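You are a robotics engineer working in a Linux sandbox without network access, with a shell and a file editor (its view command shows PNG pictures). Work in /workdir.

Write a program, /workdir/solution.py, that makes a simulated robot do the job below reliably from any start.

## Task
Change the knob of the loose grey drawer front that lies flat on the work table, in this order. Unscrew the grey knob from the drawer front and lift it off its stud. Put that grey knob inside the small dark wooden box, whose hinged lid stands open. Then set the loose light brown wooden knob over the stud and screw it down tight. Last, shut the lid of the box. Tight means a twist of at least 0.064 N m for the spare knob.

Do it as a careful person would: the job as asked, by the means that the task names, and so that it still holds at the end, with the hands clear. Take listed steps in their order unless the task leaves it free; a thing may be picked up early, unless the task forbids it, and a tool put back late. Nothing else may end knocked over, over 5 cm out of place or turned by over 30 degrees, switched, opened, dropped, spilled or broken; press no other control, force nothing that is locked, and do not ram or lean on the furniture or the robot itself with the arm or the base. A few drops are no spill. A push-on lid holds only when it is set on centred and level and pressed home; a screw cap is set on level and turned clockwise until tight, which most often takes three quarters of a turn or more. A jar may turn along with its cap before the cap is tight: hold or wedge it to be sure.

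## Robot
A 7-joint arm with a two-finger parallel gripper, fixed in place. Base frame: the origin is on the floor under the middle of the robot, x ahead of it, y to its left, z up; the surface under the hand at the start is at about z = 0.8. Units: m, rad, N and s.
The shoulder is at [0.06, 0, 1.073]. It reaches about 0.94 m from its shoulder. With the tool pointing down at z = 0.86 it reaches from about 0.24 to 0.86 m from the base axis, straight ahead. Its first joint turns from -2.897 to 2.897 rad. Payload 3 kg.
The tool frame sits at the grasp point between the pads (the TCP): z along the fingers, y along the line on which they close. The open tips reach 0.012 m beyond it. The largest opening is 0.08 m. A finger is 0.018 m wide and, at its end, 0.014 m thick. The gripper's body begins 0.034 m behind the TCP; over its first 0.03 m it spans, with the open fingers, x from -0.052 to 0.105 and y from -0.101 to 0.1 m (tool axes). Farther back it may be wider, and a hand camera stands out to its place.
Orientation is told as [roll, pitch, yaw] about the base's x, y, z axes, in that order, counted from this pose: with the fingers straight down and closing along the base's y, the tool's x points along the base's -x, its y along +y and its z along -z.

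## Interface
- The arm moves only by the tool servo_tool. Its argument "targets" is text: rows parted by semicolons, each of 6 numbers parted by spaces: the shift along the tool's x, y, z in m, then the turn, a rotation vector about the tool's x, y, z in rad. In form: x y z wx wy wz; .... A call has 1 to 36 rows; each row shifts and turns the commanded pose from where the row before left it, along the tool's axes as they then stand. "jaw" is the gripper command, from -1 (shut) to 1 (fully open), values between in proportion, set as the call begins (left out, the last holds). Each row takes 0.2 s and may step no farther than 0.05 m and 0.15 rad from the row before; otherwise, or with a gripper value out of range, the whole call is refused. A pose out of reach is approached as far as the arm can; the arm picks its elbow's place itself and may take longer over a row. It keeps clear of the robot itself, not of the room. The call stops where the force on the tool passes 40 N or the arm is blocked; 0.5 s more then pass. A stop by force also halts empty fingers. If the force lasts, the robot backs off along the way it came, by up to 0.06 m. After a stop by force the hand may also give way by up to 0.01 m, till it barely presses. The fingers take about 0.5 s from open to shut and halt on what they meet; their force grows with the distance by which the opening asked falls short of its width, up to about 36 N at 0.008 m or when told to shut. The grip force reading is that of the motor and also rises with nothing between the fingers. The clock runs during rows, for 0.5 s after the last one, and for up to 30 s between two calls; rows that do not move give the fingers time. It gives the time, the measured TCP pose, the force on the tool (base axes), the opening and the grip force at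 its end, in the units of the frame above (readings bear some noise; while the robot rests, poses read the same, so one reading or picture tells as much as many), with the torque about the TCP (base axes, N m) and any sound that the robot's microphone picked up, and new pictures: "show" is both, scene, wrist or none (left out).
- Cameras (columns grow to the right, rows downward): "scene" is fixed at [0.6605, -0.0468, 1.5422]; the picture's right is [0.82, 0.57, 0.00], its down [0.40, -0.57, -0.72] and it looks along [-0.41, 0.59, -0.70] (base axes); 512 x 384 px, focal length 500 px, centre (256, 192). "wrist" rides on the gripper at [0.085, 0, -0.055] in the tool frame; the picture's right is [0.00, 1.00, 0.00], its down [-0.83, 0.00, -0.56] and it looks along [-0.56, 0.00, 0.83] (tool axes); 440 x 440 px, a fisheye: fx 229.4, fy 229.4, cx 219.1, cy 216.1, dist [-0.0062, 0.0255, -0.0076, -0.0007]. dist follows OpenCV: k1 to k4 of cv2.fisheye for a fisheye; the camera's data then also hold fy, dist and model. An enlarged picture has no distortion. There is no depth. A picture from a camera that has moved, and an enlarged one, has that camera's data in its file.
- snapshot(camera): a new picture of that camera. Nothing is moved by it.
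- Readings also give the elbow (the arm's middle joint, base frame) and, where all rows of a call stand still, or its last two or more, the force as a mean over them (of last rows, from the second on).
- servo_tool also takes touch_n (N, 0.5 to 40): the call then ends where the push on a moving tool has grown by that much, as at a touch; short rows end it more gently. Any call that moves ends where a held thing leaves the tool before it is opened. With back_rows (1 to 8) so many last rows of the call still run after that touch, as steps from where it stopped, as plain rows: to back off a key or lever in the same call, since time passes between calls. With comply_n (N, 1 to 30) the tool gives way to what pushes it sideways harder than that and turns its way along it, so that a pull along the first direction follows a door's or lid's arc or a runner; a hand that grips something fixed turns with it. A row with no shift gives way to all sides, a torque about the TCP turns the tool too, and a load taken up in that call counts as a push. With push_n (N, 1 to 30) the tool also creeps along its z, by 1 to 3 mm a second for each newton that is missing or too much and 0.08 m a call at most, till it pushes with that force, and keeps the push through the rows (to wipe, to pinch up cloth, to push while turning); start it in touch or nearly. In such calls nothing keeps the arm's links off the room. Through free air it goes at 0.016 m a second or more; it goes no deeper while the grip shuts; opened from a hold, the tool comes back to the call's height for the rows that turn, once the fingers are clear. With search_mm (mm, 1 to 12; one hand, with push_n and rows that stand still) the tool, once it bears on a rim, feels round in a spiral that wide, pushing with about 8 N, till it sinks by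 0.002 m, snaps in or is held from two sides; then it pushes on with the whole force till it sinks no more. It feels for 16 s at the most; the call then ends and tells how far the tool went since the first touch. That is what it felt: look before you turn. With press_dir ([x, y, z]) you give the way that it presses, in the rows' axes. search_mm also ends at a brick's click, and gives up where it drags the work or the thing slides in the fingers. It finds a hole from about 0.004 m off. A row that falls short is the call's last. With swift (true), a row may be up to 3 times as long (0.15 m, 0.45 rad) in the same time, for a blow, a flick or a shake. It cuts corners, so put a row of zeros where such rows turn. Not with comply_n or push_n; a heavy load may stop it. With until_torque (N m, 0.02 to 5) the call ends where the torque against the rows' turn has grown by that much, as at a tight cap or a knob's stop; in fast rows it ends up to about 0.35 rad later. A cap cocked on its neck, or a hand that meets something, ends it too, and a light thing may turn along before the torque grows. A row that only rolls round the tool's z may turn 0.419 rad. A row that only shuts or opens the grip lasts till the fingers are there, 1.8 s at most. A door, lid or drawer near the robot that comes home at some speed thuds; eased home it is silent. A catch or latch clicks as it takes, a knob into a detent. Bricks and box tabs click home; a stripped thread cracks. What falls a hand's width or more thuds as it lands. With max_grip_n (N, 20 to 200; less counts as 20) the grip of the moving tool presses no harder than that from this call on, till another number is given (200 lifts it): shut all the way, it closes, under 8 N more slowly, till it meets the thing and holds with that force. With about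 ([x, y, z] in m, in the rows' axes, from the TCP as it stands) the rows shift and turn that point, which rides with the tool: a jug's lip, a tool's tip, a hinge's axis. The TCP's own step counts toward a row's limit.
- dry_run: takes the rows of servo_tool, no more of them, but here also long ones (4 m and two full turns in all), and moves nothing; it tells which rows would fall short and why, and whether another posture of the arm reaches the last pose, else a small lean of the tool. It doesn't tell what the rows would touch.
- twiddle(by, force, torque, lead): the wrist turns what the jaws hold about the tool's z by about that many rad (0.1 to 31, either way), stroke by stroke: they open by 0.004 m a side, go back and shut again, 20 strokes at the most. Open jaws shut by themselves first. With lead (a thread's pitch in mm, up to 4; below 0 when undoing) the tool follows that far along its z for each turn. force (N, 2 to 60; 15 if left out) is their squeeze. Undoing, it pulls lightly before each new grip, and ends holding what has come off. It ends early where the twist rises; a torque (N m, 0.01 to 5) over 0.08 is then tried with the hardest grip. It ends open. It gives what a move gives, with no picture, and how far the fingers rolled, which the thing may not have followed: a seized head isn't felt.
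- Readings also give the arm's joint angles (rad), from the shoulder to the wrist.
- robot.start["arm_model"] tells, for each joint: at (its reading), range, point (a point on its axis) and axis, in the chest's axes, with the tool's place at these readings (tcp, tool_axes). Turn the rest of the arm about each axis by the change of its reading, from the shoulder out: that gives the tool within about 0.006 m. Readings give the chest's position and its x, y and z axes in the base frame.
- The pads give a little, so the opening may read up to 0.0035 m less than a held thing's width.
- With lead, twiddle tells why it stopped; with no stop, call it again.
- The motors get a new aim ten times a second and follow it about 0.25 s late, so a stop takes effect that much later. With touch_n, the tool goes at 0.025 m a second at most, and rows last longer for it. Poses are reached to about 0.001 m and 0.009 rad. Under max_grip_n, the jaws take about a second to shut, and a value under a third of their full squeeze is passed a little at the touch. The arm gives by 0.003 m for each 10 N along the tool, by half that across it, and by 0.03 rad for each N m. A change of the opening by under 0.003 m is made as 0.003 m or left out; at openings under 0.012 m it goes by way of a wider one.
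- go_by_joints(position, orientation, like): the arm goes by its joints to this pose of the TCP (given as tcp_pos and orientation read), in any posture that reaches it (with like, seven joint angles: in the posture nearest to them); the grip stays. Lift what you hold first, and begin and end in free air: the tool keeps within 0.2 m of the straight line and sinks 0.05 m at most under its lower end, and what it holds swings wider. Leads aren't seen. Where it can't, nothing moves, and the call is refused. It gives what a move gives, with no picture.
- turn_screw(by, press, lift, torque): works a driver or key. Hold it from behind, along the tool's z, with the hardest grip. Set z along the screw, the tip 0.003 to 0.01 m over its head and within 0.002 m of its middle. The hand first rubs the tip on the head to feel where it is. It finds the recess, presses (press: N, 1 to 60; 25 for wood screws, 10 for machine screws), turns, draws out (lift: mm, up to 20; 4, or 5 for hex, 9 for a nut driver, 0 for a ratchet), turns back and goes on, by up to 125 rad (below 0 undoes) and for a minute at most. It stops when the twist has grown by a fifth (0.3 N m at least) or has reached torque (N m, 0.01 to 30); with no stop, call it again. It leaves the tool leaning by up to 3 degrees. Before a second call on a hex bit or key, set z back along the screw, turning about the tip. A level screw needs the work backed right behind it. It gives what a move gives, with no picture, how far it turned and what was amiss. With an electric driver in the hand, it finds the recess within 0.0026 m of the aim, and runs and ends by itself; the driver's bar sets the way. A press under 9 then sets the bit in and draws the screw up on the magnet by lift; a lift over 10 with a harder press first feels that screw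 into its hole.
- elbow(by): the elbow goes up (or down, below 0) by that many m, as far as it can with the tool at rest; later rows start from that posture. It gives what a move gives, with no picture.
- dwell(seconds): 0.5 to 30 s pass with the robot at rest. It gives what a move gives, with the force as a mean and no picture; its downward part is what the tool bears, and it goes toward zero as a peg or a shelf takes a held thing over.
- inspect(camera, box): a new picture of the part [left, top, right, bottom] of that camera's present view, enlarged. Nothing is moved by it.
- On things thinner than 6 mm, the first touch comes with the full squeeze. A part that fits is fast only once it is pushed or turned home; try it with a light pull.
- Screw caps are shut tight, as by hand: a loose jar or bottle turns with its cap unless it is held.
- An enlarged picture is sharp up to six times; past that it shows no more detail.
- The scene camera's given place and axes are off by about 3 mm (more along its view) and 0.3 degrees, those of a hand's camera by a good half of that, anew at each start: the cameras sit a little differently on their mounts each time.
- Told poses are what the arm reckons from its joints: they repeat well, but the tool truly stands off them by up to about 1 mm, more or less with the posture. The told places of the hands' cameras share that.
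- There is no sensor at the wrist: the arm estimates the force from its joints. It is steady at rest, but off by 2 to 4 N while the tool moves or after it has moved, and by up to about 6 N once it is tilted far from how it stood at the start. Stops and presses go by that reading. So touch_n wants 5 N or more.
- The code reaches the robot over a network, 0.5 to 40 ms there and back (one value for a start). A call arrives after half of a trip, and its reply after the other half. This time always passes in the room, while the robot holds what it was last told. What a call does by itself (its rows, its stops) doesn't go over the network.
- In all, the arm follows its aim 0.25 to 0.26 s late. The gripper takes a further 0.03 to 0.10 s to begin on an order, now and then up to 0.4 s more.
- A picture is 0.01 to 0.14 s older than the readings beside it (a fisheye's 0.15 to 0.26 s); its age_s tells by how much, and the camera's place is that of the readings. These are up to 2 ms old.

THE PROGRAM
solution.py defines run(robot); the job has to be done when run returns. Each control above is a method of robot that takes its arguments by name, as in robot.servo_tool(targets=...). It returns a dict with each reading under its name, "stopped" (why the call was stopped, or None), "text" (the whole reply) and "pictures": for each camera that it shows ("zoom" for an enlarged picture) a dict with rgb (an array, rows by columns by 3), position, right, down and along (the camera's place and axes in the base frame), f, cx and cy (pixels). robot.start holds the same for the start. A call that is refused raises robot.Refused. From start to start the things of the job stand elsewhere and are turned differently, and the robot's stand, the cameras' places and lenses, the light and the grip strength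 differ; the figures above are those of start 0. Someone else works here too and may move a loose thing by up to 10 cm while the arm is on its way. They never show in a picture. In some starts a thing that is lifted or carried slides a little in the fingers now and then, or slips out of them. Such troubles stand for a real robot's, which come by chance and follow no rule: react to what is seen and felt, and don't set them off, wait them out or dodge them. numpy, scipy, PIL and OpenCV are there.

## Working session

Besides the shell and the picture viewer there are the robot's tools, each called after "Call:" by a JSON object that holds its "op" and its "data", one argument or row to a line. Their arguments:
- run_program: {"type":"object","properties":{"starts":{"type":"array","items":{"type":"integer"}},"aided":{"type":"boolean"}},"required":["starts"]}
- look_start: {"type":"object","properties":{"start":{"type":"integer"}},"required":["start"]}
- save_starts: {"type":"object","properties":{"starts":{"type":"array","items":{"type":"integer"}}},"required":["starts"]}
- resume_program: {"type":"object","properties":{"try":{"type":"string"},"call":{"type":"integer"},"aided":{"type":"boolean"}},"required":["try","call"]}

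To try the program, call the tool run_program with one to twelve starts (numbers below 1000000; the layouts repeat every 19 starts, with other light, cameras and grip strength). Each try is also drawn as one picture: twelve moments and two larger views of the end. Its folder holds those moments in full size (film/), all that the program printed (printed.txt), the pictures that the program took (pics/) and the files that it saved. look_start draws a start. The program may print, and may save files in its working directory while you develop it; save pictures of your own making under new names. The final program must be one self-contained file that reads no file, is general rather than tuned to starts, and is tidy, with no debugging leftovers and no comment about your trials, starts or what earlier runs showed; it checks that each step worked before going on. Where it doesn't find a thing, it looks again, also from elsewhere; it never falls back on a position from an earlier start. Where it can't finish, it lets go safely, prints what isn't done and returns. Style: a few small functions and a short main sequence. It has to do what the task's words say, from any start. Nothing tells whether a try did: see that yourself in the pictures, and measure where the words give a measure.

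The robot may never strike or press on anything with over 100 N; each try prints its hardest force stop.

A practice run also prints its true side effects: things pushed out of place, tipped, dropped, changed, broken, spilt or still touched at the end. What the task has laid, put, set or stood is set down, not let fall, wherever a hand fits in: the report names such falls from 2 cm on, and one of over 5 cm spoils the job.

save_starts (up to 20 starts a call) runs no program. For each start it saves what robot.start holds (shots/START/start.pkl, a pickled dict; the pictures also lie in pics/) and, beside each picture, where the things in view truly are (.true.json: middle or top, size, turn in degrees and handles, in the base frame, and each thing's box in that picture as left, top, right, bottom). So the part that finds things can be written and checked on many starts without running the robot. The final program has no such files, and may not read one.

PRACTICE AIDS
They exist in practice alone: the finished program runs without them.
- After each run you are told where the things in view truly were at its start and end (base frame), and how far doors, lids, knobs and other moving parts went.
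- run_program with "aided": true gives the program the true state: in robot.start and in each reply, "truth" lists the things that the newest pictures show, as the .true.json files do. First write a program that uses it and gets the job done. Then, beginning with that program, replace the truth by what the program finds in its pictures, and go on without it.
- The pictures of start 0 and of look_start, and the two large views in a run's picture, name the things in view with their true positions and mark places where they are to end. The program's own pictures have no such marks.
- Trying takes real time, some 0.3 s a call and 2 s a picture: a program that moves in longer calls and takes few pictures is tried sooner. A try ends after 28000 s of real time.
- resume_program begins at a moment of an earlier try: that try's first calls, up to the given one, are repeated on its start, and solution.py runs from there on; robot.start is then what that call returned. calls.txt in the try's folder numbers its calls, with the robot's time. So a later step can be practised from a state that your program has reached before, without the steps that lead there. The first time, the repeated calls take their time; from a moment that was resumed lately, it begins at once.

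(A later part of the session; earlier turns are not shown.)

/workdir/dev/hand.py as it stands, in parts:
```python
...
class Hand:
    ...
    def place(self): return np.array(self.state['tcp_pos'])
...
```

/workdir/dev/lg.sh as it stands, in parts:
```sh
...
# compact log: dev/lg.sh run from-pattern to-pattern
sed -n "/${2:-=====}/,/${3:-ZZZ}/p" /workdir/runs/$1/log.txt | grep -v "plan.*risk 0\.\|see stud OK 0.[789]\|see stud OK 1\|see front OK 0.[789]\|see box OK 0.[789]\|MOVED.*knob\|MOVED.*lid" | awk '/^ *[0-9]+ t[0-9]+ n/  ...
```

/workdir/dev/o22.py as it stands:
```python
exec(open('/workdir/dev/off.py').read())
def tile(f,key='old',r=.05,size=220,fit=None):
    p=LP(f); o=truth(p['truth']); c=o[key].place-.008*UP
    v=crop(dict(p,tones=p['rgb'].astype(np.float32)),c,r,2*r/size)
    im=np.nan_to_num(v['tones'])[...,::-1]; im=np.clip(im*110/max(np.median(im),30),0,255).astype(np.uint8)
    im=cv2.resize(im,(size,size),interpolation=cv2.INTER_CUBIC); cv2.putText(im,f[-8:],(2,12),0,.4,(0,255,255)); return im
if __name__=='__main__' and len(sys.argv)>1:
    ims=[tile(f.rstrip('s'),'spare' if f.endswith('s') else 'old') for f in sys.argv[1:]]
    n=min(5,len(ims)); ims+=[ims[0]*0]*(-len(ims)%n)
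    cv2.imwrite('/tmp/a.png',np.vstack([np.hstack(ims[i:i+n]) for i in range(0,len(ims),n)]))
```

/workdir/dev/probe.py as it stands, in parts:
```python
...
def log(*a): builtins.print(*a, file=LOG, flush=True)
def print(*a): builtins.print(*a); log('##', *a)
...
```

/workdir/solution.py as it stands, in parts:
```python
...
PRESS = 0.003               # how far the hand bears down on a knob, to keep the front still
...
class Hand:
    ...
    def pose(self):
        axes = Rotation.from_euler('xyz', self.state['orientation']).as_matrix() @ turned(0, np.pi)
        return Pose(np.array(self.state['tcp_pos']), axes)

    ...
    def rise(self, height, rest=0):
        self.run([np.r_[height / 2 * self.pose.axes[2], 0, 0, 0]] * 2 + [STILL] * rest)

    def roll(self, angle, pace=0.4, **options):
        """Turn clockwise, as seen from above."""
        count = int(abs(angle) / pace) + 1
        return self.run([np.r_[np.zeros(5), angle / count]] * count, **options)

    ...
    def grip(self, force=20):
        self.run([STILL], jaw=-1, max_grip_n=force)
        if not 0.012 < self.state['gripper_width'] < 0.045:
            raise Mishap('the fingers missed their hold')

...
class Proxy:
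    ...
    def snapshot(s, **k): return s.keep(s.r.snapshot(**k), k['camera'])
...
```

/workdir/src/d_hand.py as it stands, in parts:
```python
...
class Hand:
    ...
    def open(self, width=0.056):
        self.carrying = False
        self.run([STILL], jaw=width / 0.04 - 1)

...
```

```bash
cd /workdir; cl() { sed 's/; the commanded.*//; s/  */ /g' | cut -c1-${1:-150}; }; for s in 7 16; do echo "--- $s"; grep -n "## unscrew" -B13 -A9 runs/021_start$s/log.txt | grep -v "plan\| pic " | cl 170; done
```

```text
--- 7
230-211 t382 n11 [0.5923, 0.2889, 0.8609] [0.009, 0.005, -0.763] F [0.6, 3.5, -0.1] T 0.05 w 0.0563 q7 1.45 
231-212 t384 n1 {'jaw': -1, 'max_grip_n': 20} [0.5921, 0.2893, 0.8609] [0.009, 0.005, -0.759] F [0.06, 3.1, 1.17] M T 0.03 w 0.0347 q7 1.447 
232-213 t385 n2 [0.5921, 0.2893, 0.8609] [0.009, 0.005, -0.761] F [-2.1, 2.0, 7.6] T 0.03 w 0.0347 q7 1.449 
233-214 t388 n11 [0.5923, 0.2895, 0.861] [-0.003, 0.0, -2.84] F [-3.6, 2.8, 4.2] T 0.09 w 0.0347 q7 -2.365 
234-215 t389 n5 [0.5918, 0.289, 0.8649] [-0.007, 0.0, -2.841] F [-0.47, 2.06, -3.52] M T -0.06 w 0.0347 q7 -2.368 
235-216 t391 n5 [0.5918, 0.2891, 0.8722] [-0.007, 0.0, -2.841] F [0.19, 1.36, -3.38] M T 0.01 w 0.0347 q7 -2.374 
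236-217 t392 n2 [0.592, 0.2889, 0.8606] [-0.005, 0.0, -2.841] F [-2.5, 2.6, 7.9] T 0.08 w 0.0347 q7 -2.367 
237-218 t393 n1 {'jaw': 0.3999999999999999} [0.592, 0.2889, 0.8606] [-0.007, 0.0, -2.841] F [-0.75, 3.27, 0.6] M T 0.09 w 0.0557 q7 -2.367 
238-219 t394 n2 [0.5919, 0.2889, 0.8619] [-0.007, 0.0, -2.841] F [-0.7, 2.6, -0.1] T 0.08 w 0.0557 q7 -2.368 
239-220 t397 n11 [0.5919, 0.2898, 0.8618] [0.005, 0.007, -0.768] F [1.3, 3.6, -1.2] T 0.04 w 0.0557 q7 1.456 
240-221 t398 n1 {'jaw': -1, 'max_grip_n': 20} [0.5919, 0.289, 0.8615] [0.004, 0.007, -0.759] F [0.07, 4.15, -0.94] M T 0.09 w 0.035 q7 1.445 
241-222 t399 n2 [0.5919, 0.2891, 0.8615] [0.005, 0.007, -0.759] F [-2.3, 2.8, 5.5] T 0.1 w 0.035 q7 1.445 
242-223 t404 n11 [0.5915, 0.2888, 0.8583] [-0.004, 0.002, -2.843] F [-2.0, 2.0, -0.1] T 0.07 w 0.0 q7 -2.36 stopped in row 11: the held thing left the tool
243:## unscrew: stopped in row 11: the held thing left the tool
244-224 t405 n1 {'jaw': 0.3999999999999999} [0.5915, 0.2888, 0.8583] [-0.004, 0.002, -2.843] F [-1.94, 2.15, -0.01] M T 0.07 w 0.0562 q7 -2.36 
245-225 t406 n5 [0.5915, 0.2888, 0.9002] [-0.004, 0.003, -2.843] F [-1.1, 3.9, -1.8] T -0.07 w 0.0562 q7 -2.395 
248-226 t414 n36 [0.5919, 0.2888, 1.0399] [0.002, 0.0, -0.751] F [0.7, 3.8, -2.5] T -0.07 w 0.0562 q7 1.358 
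249-227 t415 n3 [0.5918, 0.2887, 1.0396] [0.0, 0.0, -0.749] F [0.7, 3.8, -2.5] T -0.08 w 0.0562 q7 1.356 
250- MOVED spare drawer front [0.59, 0.285, 0.82] 90.0 -> [0.618, 0.296, 0.82] -149.0 0 None
251- MOVED wooden knob [0.59, 0.285, 0.845] 90.0 -> [0.618, 0.296, 0.857] -39.0 0 None
252- MOVED cleaning sponge [0.75, 0.39, 0.816] None -> [0.748, 0.444, 0.817] None None None
--- 16
259-240 t426 n1 {'jaw': -1, 'max_grip_n': 20} [0.2891, 0.6202, 0.8648] [0.0, 0.0, -0.029] F [-0.31, 2.14, -1.68] M T -0.09 w 0.035 q7 1.311 
260-241 t427 n2 [0.2891, 0.6202, 0.8648] [0.0, 0.0, -0.029] F [-1.2, 0.2, 4.2] T -0.11 w 0.035 q7 1.311 
261-242 t431 n11 [0.2893, 0.6199, 0.8613] [0.0, 0.002, -2.117] F [0.6, 0.5, 0.2] T 0.02 w 0.0347 q7 -2.512 
262-243 t432 n5 [0.2888, 0.6202, 0.8693] [0.0, 0.002, -2.117] F [0.49, 2.4, -2.25] M T -0.12 w 0.0347 q7 -2.517 
263-244 t434 n5 [0.2892, 0.6201, 0.8772] [0.0, 0.002, -2.117] F [1.02, 1.94, -3.35] M T -0.18 w 0.0347 q7 -2.522 
264-245 t435 n5 [0.2889, 0.6202, 0.8846] [0.0, 0.002, -2.117] F [1.41, 0.76, -3.96] M T -0.16 w 0.0347 q7 -2.527 
265-246 t437 n2 [0.2891, 0.6201, 0.8625] [0.0, 0.002, -2.115] F [0.0, 0.7, -0.7] T 0.02 w 0.0347 q7 -2.513 
266-247 t438 n1 {'jaw': 0.3999999999999999} [0.2891, 0.6201, 0.8625] [0.0, 0.002, -2.115] F [-0.05, 0.82, -0.99] M T 0.04 w 0.0558 q7 -2.513 
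267-248 t439 n2 [0.2893, 0.6202, 0.8636] [0.0, 0.002, -2.115] F [0.3, 0.6, -1.5] T -0.11 w 0.0558 q7 -2.515 
268-249 t442 n11 [0.288, 0.6206, 0.8637] [0.004, 0.002, -0.031] F [0.8, 2.8, -2.0] T -0.06 w 0.0558 q7 1.311 
269-250 t443 n1 {'jaw': -1, 'max_grip_n': 20} [0.2888, 0.6203, 0.864] [0.004, 0.002, -0.03] F [1.24, 2.43, -1.63] M T -0.16 w 0.0347 q7 1.307 
270-251 t444 n2 [0.2888, 0.6203, 0.864] [0.004, 0.002, -0.03] F [0.5, -0.5, 4.2] T -0.17 w 0.0347 q7 1.307 
271-252 t446 n11 [0.289, 0.6196, 0.8626] [-0.005, 0.0, 1.391] F [-0.9, -2.4, -1.4] T -0.03 w 0.0353 q7 0.026 stopped in row 6: the force on the tool passed its limit at 4
272:## unscrew: stopped in row 6: the force on the tool passed its limit at 40 N (the readings are from after the stop)
273-253 t447 n1 {'jaw': 0.3999999999999999} [0.288, 0.6207, 0.8626] [-0.005, 0.0, 1.382] F [-1.2, -0.49, -2.11] M T -0.07 w 0.0561 q7 0.037 
274-254 t448 n4 [0.2884, 0.6207, 0.8997] [-0.005, 0.0, 1.382] F [-0.7, 0.6, -2.3] T -0.08 w 0.0561 q7 0.017 
277-255 t452 n14 [0.2875, 0.6187, 1.0403] [0.005, -0.002, -0.028] F [-0.8, 0.0, -3.0] T -0.06 w 0.0561 q7 1.304 
278-256 t453 n3 [0.2878, 0.6198, 1.0401] [-0.004, 0.0, -0.026] F [-1.3, 0.1, -2.7] T -0.07 w 0.0561 q7 1.306 
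279- MOVED cleaning sponge [0.325, 0.806, 0.816] None -> [0.275, 0.815, 0.816] None None None
281- see front OK 0.66/0.49 err 1.1 1.5 0.0
```

View /workdir/runs/021_start16/film.png

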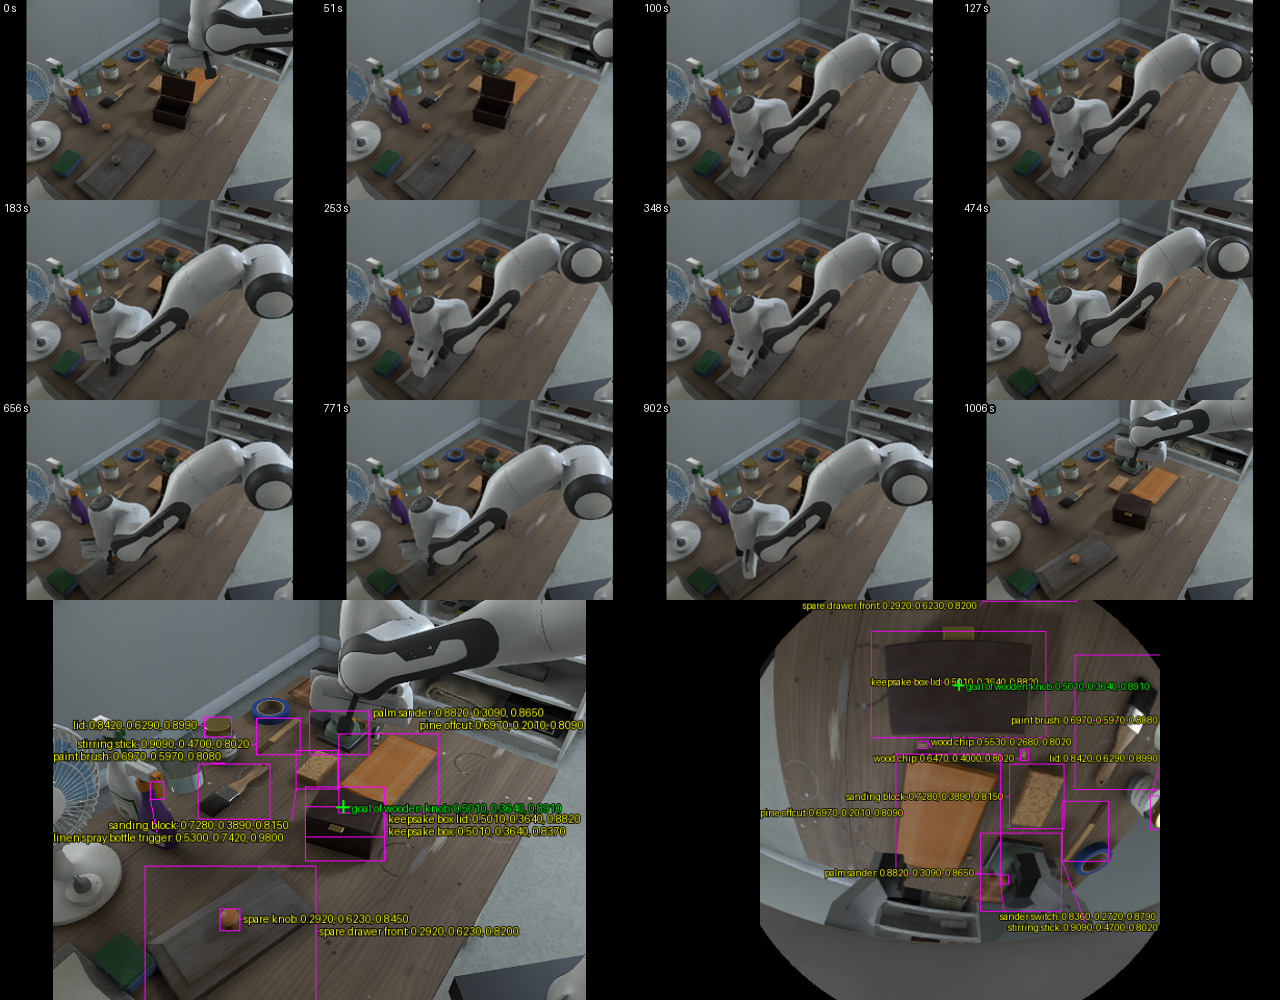

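```bash
cd /workdir; cat > dev/o25.py <<'E'
import re,sys,glob
for f in sorted(sum([glob.glob(f'/workdir/runs/{a}/log.txt') for a in sys.argv[1:]],[])):
    T=open(f).read().split('===== unscrew')[1].split('===== stow')[0].split('## ')[0].split('\n'); out=[]; n=0
    for l in T:
        if "'jaw': -1" in l: n+=1; out.append([f'#{n}@{l.split()[0]}'])
        elif out and re.search(r' n5 .* M ',l): out[-1].append('%.1f'%float(re.search(r'F \[[^,]*, [^,]*, ([^\]]*)\]',l)[1]))
    print(f[14:-8],' | '.join(' '.join(o) for o in out[-3:]))
E
python3 dev/o25.py '021*' '019*'
```

```text
019_start0 #21@196 -4.9 | #22@204 -3.1 -4.2 | #23@213 -0.4 -0.5 -0.1 -0.6
019_start13 #21@196 -6.1 | #22@204 -5.9 | #23@212 -0.7 -0.9 -1.8 -1.2
019_start14 #21@199 -6.6 | #22@207 -6.1 | #23@215 -0.7 -0.3 -1.8 -0.9
019_start15 #21@202 -4.4 | #22@210 -2.5 -3.9 | #23@219 0.7 0.8 2.0 0.5
019_start2 #21@196 -4.2 | #22@204 -4.9 | #23@212 -0.2 -0.2 -0.7 -2.6
019_start6 #21@196 -5.0 | #22@204 -6.5 | #23@212 -1.1 -1.7 -1.8 -1.0
021_start1 #21@198 -6.3 | #22@206 -5.3 | #23@214 0.1 0.7 0.4 -0.1
021_start10 #21@196 -5.8 | #22@204 -5.9 | #23@212 -0.6 -1.0 -1.1 -0.9
021_start11 #21@196 -6.4 | #22@204 -6.4 | #23@212 -0.9 -1.4 -2.2 -2.1
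021_start12 #21@196 -5.6 | #22@204 -5.4 | #23@212 0.3 0.1 -0.3 -1.3
021_start16 #25@232 -4.2 | #26@240 -2.2 -3.4 -4.0 | #27@250
021_start17 #21@196 -7.1 | #22@204 -5.4 | #23@212 0.7 -1.4 -0.9 -0.3
021_start18 #21@198 -6.9 | #22@206 -5.6 | #23@214 -0.4 0.0 -0.2 0.1
021_start3 #12@127 -4.0 | #13@135 -5.4 | #14@143 -3.0 -2.1 -2.7 -2.3
021_start5 #21@196 -6.4 | #22@204 -5.2 | #23@212 -0.7 -1.5 -1.2 -0.3
021_start7 #22@204 -7.7 | #23@212 -3.5 -3.4 | #24@221
021_start8 #21@196 -5.6 | #22@204 -6.8 | #23@212 0.0 0.5 -0.6 -0.8
021_start9 #21@196 -5.6 | #22@204 -5.4 | #23@212 -0.1 -0.4 -0.6 0.2
```

```bash
cd /workdir; cat src/[a-d]_*.py > solution.py; cat >> solution.py <<'E'

def run(robot):
    hand = Hand(robot)
    def show(tag):
        t = {t['name']: t for t in robot.snapshot(camera='wrist')['truth']}
        s = hand.state
        print(tag, s['tcp_pos'], s['contact_force'], s['torque'][2], s['gripper_width'], [(t[k]['centre'], t[k].get('yaw'), t[k].get('tilt')) for k in ('spare drawer front', 'wooden knob') if k in t])
    show('lifted'); hand.rise(-0.015); show('back'); hand.open(); show('open')
    hand.rise(0.8619 - hand.pose.place[2]); hand.roll(4.2); hand.grip(); show('grip'); hand.rise(-PRESS); show('press')
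    for _ in range(4):
        hand.roll(-0.3); show('roll')
E
```

```text
(no output)
```

Call:
{"op": "resume_program", "data": {
  "try": "021_start7",
  "call": 216,
  "aided": true
}}

```text
start 7: the program ran to its end; ended at 403 s after 19 calls; force stops 0; side effects: spare front/cap is still touched; picture: runs/022_start7/film.png
truly, at the start (base frame, m): spare drawer front middle [0.59, 0.285, 0.82], turned 90.0 degrees; wooden knob middle [0.59, 0.285, 0.845], turned 90.0 degrees; keepsake box middle [0.558, -0.059, 0.837], turned -100.0 degrees; keepsake box lid middle [0.623, -0.07, 0.925], turned to 100.0 degrees (shut 0.0, open 100.0); pine offcut middle [0.585, -0.3, 0.809], turned 90.0 degrees; sanding block middle [0.74, -0.19, 0.815], turned 95.0 degrees
truly, at the end (base frame, m): spare drawer front middle [0.593, 0.289, 0.82], turned 122.0 degrees; wooden knob middle [0.593, 0.289, 0.857], turned -107.0 degrees; keepsake box middle [0.558, -0.059, 0.837], turned -100.0 degrees; keepsake box lid middle [0.623, -0.07, 0.925], turned to 100.0 degrees (shut 0.0, open 100.0); cleaning sponge middle [0.75, 0.39, 0.816]; spare knob middle [0.75, 0.18, 0.817], turned 0.0 degrees; linen spray bottle trigger middle [0.849, 0.2, 0.98], turned to -0.0 degrees (shut 0.0, open 20.0); linen spray bottle middle [0.88, 0.2, 0.912], turned 0.0 degrees; desk fan speed dial middle [0.89, 0.395, 0.847], turned to 0.0 degrees (shut 0.0, open 120.0); pressing mat middle [0.665, 0.66, 0.806], turned 0.0 degrees; linen dresser mat middle [0.667, 0.662, 0.813], its own corners [[0.504, 0.492, 0.815], [0.8, 0.487, 0.813], [0.816, 0.814, 0.815], [0.52, 0.819, 0.813]], 100% lying open; desk fan middle [0.96, 0.395, 0.999], turned -90.0 degrees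; desk fan vanes middle [0.918, 0.395, 1.065], turned to 0.0 degrees (shut 0.0, open 180.0); paint brush middle [0.865, -0.02, 0.808], turned 88.0 degrees; surface cleaner bottle trigger middle [0.963, 0.18, 1.025], turned to -0.0 degrees (shut 0.0, open 20.0); surface cleaner bottle middle [1.0, 0.18, 0.935], turned 0.0 degrees
truly, parts that move: keepsake box lid turns from 0 (shut) to 100 (open) degrees: 100 at the start, 100 to 100 on the way, 100 at the end; desk fan vanes turns from 0 (shut) to 180 (open) degrees: 0 at the start, 0 to 0 on the way, 0 at the end; linen spray bottle trigger turns from 0 (shut) to 20 (open) degrees: -0 at the start, -0 to -0 on the way, -0 at the end; surface cleaner bottle trigger turns from 0 (shut) to 20 (open) degrees: -0 at the start, -0 to -0 on the way, -0 at the end; sander switch slides from 0 (shut) to 14 (open) mm: 0 at the start, 0 to 0 on the way, 0 at the end; desk fan speed dial turns from 0 (shut) to 120 (open) degrees: 0 at the start, 0 to 0 on the way, 0 at the end
lifted [0.5916, 0.289, 0.8722] [0.2, 1.4, -3.4] 0.01 0.0347 [([0.592, 0.289, 0.82], 91.0, 0), ([0.592, 0.289, 0.868], -140.0, 0)]
back [0.5919, 0.289, 0.8608] [-2.8, 3.2, 6.7] 0.12 0.0347 [([0.592, 0.289, 0.82], 91.0, 0), ([0.592, 0.289, 0.857], -140.0, 0)]
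open [0.5919, 0.289, 0.8608] [-1.2, 3.4, 0.2] 0.14 0.0557 [([0.592, 0.289, 0.82], 91.0, 0), ([0.592, 0.289, 0.857], -140.0, 0)]
grip [0.5914, 0.2891, 0.8589] [0.7, 3.9, -1.1] 0.06 0.035 [([0.592, 0.289, 0.82], 91.0, 0), ([0.592, 0.289, 0.857], -140.0, 0)]
press [0.5914, 0.2891, 0.8589] [-1.4, 2.5, 5.2] 0.07 0.035 [([0.592, 0.289, 0.82], 91.0, 0), ([0.592, 0.289, 0.857], -140.0, 0)]
roll [0.5922, 0.2885, 0.8581] [0.0, 3.3, 2.4] -0.39 0.0352 [([0.592, 0.289, 0.82], 91.0, 0), ([0.592, 0.289, 0.857], -138.0, 0)]
roll [0.5916, 0.2891, 0.8573] [-1.4, 2.9, 4.6] -0.19 0.0346 [([0.592, 0.289, 0.82], 91.0, 0), ([0.592, 0.289, 0.857], -138.0, 0)]
roll [0.592, 0.2889, 0.8572] [0.1, 3.5, 1.8] -0.18 0.0347 [([0.593, 0.289, 0.82], 106.0, 0), ([0.593, 0.289, 0.857], -123.0, 0)]
roll [0.5921, 0.2891, 0.8571] [-0.3, 2.1, 2.1] -0.13 0.0347 [([0.593, 0.289, 0.82], 122.0, 0), ([0.593, 0.289, 0.857], -107.0, 0)]
```

```bash
cd /workdir; cl() { sed 's/; the commanded.*//; s/  */ /g' | cut -c1-${1:-150}; }; sed -n '/===== stow/,$p' runs/021_start18/log.txt | head -24 | cl; echo; sed -n '/## stow/,/===== calib/p' runs/021_start11/log.txt | grep -B16 -A3 "met some" | cl
```

```text
===== stow bias [0. 0. 0.]
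 MOVED wooden knob [0.287, 0.689, 0.845] 135.0 -> [0.286, 0.688, 0.884] -92.0 0 None
221 pic p12 scene
 see box OK 0.81/0.00 err -4.4 -5.3 0.0
 plan 24 risk 0.00 top 0.985 to [ 0.56 0.52 0.94 3.62 -0. 0. ] 1.1s
222 t402 n25 [0.2854, 0.6866, 0.9848] [-0.005, 0.0, -2.076] F [1.3, -1.5, 0.0] T -0.08 w 0.0101 q7 -2.653 stopped in row 5: the held thing left the to
## stow: stopped in row 5: the held thing left the tool
223 t403 n1 {'jaw': 0.3999999999999999} [0.2855, 0.6867, 0.9848] [-0.005, 0.0, -2.077] F [1.63, -1.54, 0.62] M T -0.16 w 0.0565 q7 -2.653 
224 t404 n2 [0.2855, 0.6867, 0.9849] [-0.005, 0.0, -2.077] F [1.85, -1.48, 0.7] M T -0.16 w 0.0565 q7 -2.653 
 plan 10 risk 0.00 top 1.050 to [0.48 0.47 1.05 3.62 0. 0. ] 0.0s
225 t407 n11 [0.4748, 0.4716, 1.0496] [0.002, 0.004, -2.663] F [1.6, -0.8, 1.0] T -0.05 w 0.0565 q7 -2.562 
226 t408 n3 [0.4753, 0.4721, 1.0498] [-0.005, -0.002, -2.662] F [1.5, -0.6, 0.6] T -0.06 w 0.0565 q7 -2.567 
 MOVED wooden knob [0.286, 0.688, 0.884] -92.0 -> [0.293, 0.632, 0.845] 109.0 180 None
227 pic p13 wrist
 see box OK 0.78/0.41 err 0.2 0.5 0.0
228 pic p14 zoom
 see inbox NONE 0.21/0.00 err 242.3 -80.3 -16.3 tilt 155/180
 plan 17 risk 0.00 top 1.250 to [0.3 0.57 1.25 4.31 0. 0. ] 0.0s
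229 t415 n18 [0.3033, 0.5721, 1.2501] [0.0, 0.0, -1.977] F [1.0, -1.7, 0.2] T -0.08 w 0.0565 q7 -2.932 
230 t416 n3 [0.3022, 0.5705, 1.2502] [0.0, 0.0, -1.971] F [1.1, -1.8, 0.6] T -0.16 w 0.0565 q7 -2.941 
231 pic p15 wrist
 see new OK 0.47/0.33 err 180.3 99.1 -24.3 tilt 155/180
 plan 2 risk 0.00 top 0.868 to [ 0.44 0.73 0.87 3.3 0.1 -0.59] 0.6s
 plan 15 risk 0.00 top 1.250 to [ 0.44 0.73 0.87 3.3 0.1 -0.59] 0.1s

 see new OK 0.56/0.47 err 1.9 4.8 -0.1 tilt 69/68
 plan 2 risk 0.00 top 0.869 to [ 0.21 0.37 0.87 1.59 -0.6 -0.01] 0.0s
 plan 38 risk 0.00 top 1.249 to [ 0.21 0.37 0.87 1.59 -0.6 -0.01] 0.1s
230 t437 n36 [0.2127, 0.3861, 0.8961] [-0.004, 0.597, 1.585] F [-2.5, 0.2, -1.4] T 0.29 w 0.0 q7 -0.068 
231 t438 n3 [0.2124, 0.3672, 0.8697] [-0.002, 0.6, 1.588] F [-2.8, -0.8, -0.7] T 0.24 w 0.0 q7 -0.051 
232 t439 n3 [0.2133, 0.3676, 0.8689] [-0.002, 0.6, 1.588] F [-3.0, -0.7, 0.2] T 0.16 w 0.0 q7 -0.051 
233 pic p16 zoom
 see old OK 0.44/0.00 err -0.4 2.7 -0.1 tilt 69/68
 plan 2 risk 0.00 top 0.869 to [ 0.25 0.33 0.87 0.06 -0.04 0.6 ] 0.0s
 plan 19 risk 0.00 top 0.895 to [ 0.25 0.33 0.87 0.06 -0.04 0.6 ] 0.1s
234 t445 n20 [0.253, 0.3265, 0.8676] [-0.003, 0.602, 0.061] F [-1.8, 1.1, -0.4] T 0.17 w 0.0 q7 0.496 
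235 t446 n3 [0.2534, 0.3267, 0.8689] [-0.003, 0.602, 0.061] F [-0.7, 0.4, -0.4] T 0.07 w 0.0 q7 0.496 
236 pic p17 zoom
 see old OK 0.45/0.00 err 0.4 1.1 -0.1 tilt 69/68
237 t447 n4 [0.2429, 0.3238, 0.8516] [0.0, 0.595, 0.065] F [-1.5, 0.0, 1.1] T 0.1 w 0.0 q7 0.487 
238 t449 n12 {'touch_n': 7} [0.2342, 0.3232, 0.8382] [0.0, 0.595, 0.065] F [-1.6, 0.2, 1.9] T 0.21 w 0.0 q7 0.487 stopped in row 7: the force on the t
## stow: the hand met something
239 t450 n1 {'jaw': 0.3999999999999999} [0.2343, 0.323, 0.8381] [0.011, 0.6, 0.068] F [-1.32, 0.43, 0.81] M T 0.2 w 0.0554 q7 0.475 
240 t452 n6 [0.2765, 0.3257, 0.9004] [0.011, 0.599, 0.07] F [-1.4, 1.3, -0.2] T 0.29 w 0.0554 q7 0.482 
 plan 12 risk 0.00 top 1.050 to [ 0.57 0.35 1.05 -1.08 0. 0. ] 0.1s
```

```bash
cd /workdir; cl() { sed 's/; the commanded.*//; s/  */ /g' | cut -c1-${1:-150}; }; sed -n '/===== stow/,$p' runs/021_start18/log.txt | sed -n 25,62p | cl 120; python3 dev/o22.py 021_start18/p{15,16s,17,18,19}
```

```text
232 t433 n16 [0.4433, 0.7239, 0.8667] [0.006, 0.593, -2.979] F [0.7, -1.5, 0.0] T -0.01 w 0.0565 q7 -1.564 
233 t434 n3 [0.444, 0.7251, 0.868] [-0.003, 0.599, -2.985] F [0.9, -1.8, -0.4] T -0.12 w 0.0565 q7 -1.559 
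234 pic p16 zoom
 see old NONE 0.28/0.00 err 180.1 94.3 -27.5 tilt 180/180
 plan 2 risk 0.00 top 0.868 to [ 0.45 0.71 0.87 3.8 0.37 -0.47] 0.3s
 plan 10 risk 0.00 top 0.895 to [ 0.45 0.71 0.87 3.8 0.37 -0.47] 0.0s
235 t438 n11 [0.4505, 0.7096, 0.8684] [0.003, 0.604, -2.475] F [2.1, -2.2, 0.0] T 0.07 w 0.0565 q7 -1.925 
236 t439 n3 [0.4507, 0.7106, 0.8683] [0.003, 0.604, -2.475] F [2.1, -2.4, -0.5] T 0.07 w 0.0565 q7 -1.927 
237 pic p17 zoom
 see old NONE 0.29/0.00 err 179.5 96.0 -27.5 tilt 180/180
 plan 22 risk 0.01 top 1.250 to [0.45 0.48 1.25 4.04 0. 0. ] 0.1s
238 t445 n23 [0.4463, 0.4858, 1.2505] [-0.004, 0.0, -2.248] F [0.4, -1.8, -0.2] T -0.21 w 0.0565 q7 -2.923 
239 t446 n3 [0.4465, 0.4843, 1.2493] [-0.002, -0.002, -2.248] F [-0.3, -1.9, 0.0] T -0.23 w 0.0565 q7 -2.927 
240 pic p18 wrist
 see new OK 0.46/0.34 err 180.2 97.1 -24.3 tilt 155/180
 plan 6 risk 0.00 top 1.250 to [0.56 0.36 1.25 3.77 0. 0. ] 0.0s
241 t460 n7 [0.5627, 0.3645, 1.2513] [0.0, 0.002, -2.506] F [-0.1, -1.5, -1.2] T -0.01 w 0.0565 q7 -2.953 
242 t462 n3 [0.5614, 0.364, 1.2498] [0.001, 0.0, -2.515] F [-0.1, -2.3, -1.4] T 0.09 w 0.0565 q7 -2.946 
243 pic p19 wrist
 see new OK 0.46/0.28 err 181.7 95.5 -27.5 tilt 0/180
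 plan 11 risk 0.00 top 1.250 to [ 0.68 0.45 1.25 3.77 0.23 -0.32] 0.0s
244 t476 n12 [0.6838, 0.4525, 1.2494] [0.003, 0.398, -2.515] F [0.8, -0.8, -0.8] T 0.03 w 0.0565 q7 -2.915 
245 t477 n3 [0.683, 0.4524, 1.2503] [0.003, 0.4, -2.515] F [1.2, -0.2, 0.3] T 0.03 w 0.0565 q7 -2.913 
246 pic p20 wrist
 see new NONE 0.45/0.41 err 183.1 96.5 -27.5 tilt 0/180
 plan 7 risk 0.00 top 1.250 to [ 0.54 0.6 1.25 4.04 0.31 -0.25] 0.0s
247 t485 n8 [0.5393, 0.6025, 1.2504] [-0.002, 0.4, -2.245] F [0.6, -2.9, -0.4] T -0.1 w 0.0565 q7 -2.906 
248 t486 n3 [0.5394, 0.6023, 1.2504] [-0.002, 0.4, -2.245] F [0.4, -3.0, -0.3] T -0.1 w 0.0565 q7 -2.906 
249 pic p21 wrist
 see new NONE 0.44/0.28 err 180.0 97.0 -24.3 tilt 155/180
 plan 7 risk 0.00 top 1.250 to [ 0.36 0.71 1.25 4.31 0.37 -0.16] 0.0s
250 t495 n8 [0.3612, 0.7072, 1.2492] [0.003, 0.4, -1.97] F [0.6, -2.2, -0.4] T -0.04 w 0.0565 q7 -2.889 
251 t496 n3 [0.3612, 0.7085, 1.2502] [0.003, 0.4, -1.97] F [0.4, -1.9, -0.7] T -0.14 w 0.0565 q7 -2.89 
252 pic p22 wrist
 see new OK 0.48/0.40 err 179.3 99.0 -24.3 tilt 155/180
 plan 7 risk 0.00 top 1.250 to [ 0.16 0.76 1.25 4.58 0.4 -0.05] 0.0s
253 t507 n8 [0.1612, 0.764, 1.2506] [-0.002, 0.402, -1.705] F [1.1, -1.3, -0.4] T -0.25 w 0.0565 q7 -2.887 
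254 t508 n3 [0.1611, 0.764, 1.2505] [-0.002, 0.402, -1.705] F [1.1, -1.3, -0.4] T -0.23 w 0.0565 q7 -2.885 
```

View /tmp/a.png

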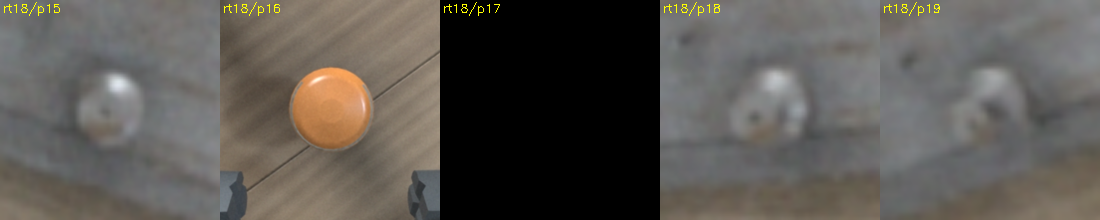

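```bash
cd /workdir; cl() { sed 's/; the commanded.*//; s/  */ /g' | cut -c1-${1:-150}; }; sed -n '/===== stow/,$p' runs/021_start18/log.txt | sed -n 63,104p | cl 130
```

```text
255 pic p23 wrist
 see new OK 0.46/0.44 err 177.7 99.8 -27.5 tilt 0/180
 plan 6 risk 0.00 top 1.250 to [0.14 0.61 1.25 4.58 0. 0. ] 0.0s
256 t518 n7 [0.141, 0.6143, 1.25] [-0.003, 0.0, -1.696] F [0.4, -1.5, -0.3] T -0.02 w 0.0565 q7 -2.889 
257 t519 n3 [0.1408, 0.6144, 1.25] [0.005, -0.005, -1.705] F [0.0, -1.6, -0.8] T 0.02 w 0.0565 q7 -2.88 
258 pic p24 wrist
 see new OK 0.46/0.42 err -5.7 10.7 -27.2 tilt 89/180
 plan 2 risk 26.35 top 0.876 to [ 0.27 0.63 0.88 0.79 0.21 -0.21] 1.1s
 plan 34 risk 0.00 top 1.250 to [ 0.27 0.63 0.88 0.79 0.21 -0.21] 0.1s
259 t540 n35 [0.2663, 0.6293, 0.8764] [0.005, -0.298, 0.789] F [1.7, -0.9, -0.4] T -0.03 w 0.0565 q7 0.955 
260 t541 n3 [0.267, 0.6273, 0.8765] [-0.003, -0.3, 0.792] F [2.4, -1.0, -0.2] T 0.09 w 0.0565 q7 0.96 
261 pic p25 zoom
 see old OK 0.25/0.23 err -6.7 -4.4 0.0 tilt 180/180
 plan 2 risk 0.02 top 0.898 to [ 0.31 0.65 0.9 0.77 -0.35 0.36] 0.4s
 plan 13 risk 0.02 top 0.898 to [ 0.31 0.65 0.9 0.77 -0.35 0.36] 0.1s
262 t545 n14 [0.3068, 0.6479, 0.8979] [0.005, 0.494, 0.777] F [2.4, 0.5, -0.5] T 0.03 w 0.0565 q7 0.506 
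263 t546 n3 [0.3065, 0.647, 0.8987] [0.003, 0.501, 0.775] F [1.9, 0.4, -0.2] T 0.07 w 0.0565 q7 0.506 
264 pic p26 zoom
 see old OK 0.25/0.00 err -2.0 -2.8 0.0 tilt 180/180
265 t548 n3 [0.3047, 0.643, 0.8804] [-0.007, 0.499, 0.771] F [0.0, 0.3, 0.8] T 0.1 w 0.0565 q7 0.511 
266 t551 n12 {'touch_n': 7} [0.2919, 0.6295, 0.8457] [0.002, 0.503, 0.775] F [1.1, 0.1, 0.7] T 0.2 w 0.0565 q7 0.518 
267 t552 n1 {'jaw': -1, 'max_grip_n': 30} [0.2917, 0.6295, 0.8455] [0.002, 0.503, 0.775] F [1.31, 0.13, 0.83] M T 0.19 w 0.0349 q7
268 t554 n7 [0.3069, 0.6462, 0.8888] [0.002, 0.503, 0.775] F [0.0, -0.6, -1.1] T -0.05 w 0.0349 q7 0.503 
 MOVED wooden knob [0.293, 0.632, 0.845] 109.0 -> [0.309, 0.648, 0.888] 109.0 179 None
269 pic p27 scene
 see box OK 0.82/0.00 err -3.4 -5.0 0.0
 plan 37 risk 64.15 top 0.935 to [0.57 0.52 0.94 3.6 0. 0. ] 1.7s
## stow: there is no safe way
270 t557 n3 [0.3118, 0.65, 0.9002] [0.002, 0.503, 0.776] F [0.1, 0.2, -0.4] T 0.11 w 0.0349 q7 0.494 
271 pic p28 scene
 see box OK 0.82/0.00 err -3.3 -4.8 0.0
 plan 36 risk 64.15 top 0.935 to [0.57 0.52 0.94 3.6 0. 0. ] 1.4s
## stow: there is no safe way
272 t559 n2 [0.3119, 0.6501, 0.9003] [0.002, 0.503, 0.775] F [-0.02, 0.08, -0.37] M T 0.12 w 0.0349 q7 0.494 
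273 pic p29 scene
 see box OK 0.82/0.00 err -3.2 -5.0 0.0
 plan 36 risk 64.15 top 0.935 to [0.57 0.52 0.94 3.6 0. 0. ] 1.4s
## stow: there is no safe way
274 t562 n2 [0.3119, 0.6501, 0.9003] [0.002, 0.503, 0.775] F [-0.02, 0.09, -0.35] M T 0.12 w 0.0349 q7 0.494 
275 pic p30 scene
 see box OK 0.82/0.00 err -3.2 -5.0 0.0
 plan 36 risk 64.15 top 0.935 to [0.57 0.52 0.94 3.6 0. 0. ] 1.5s
```

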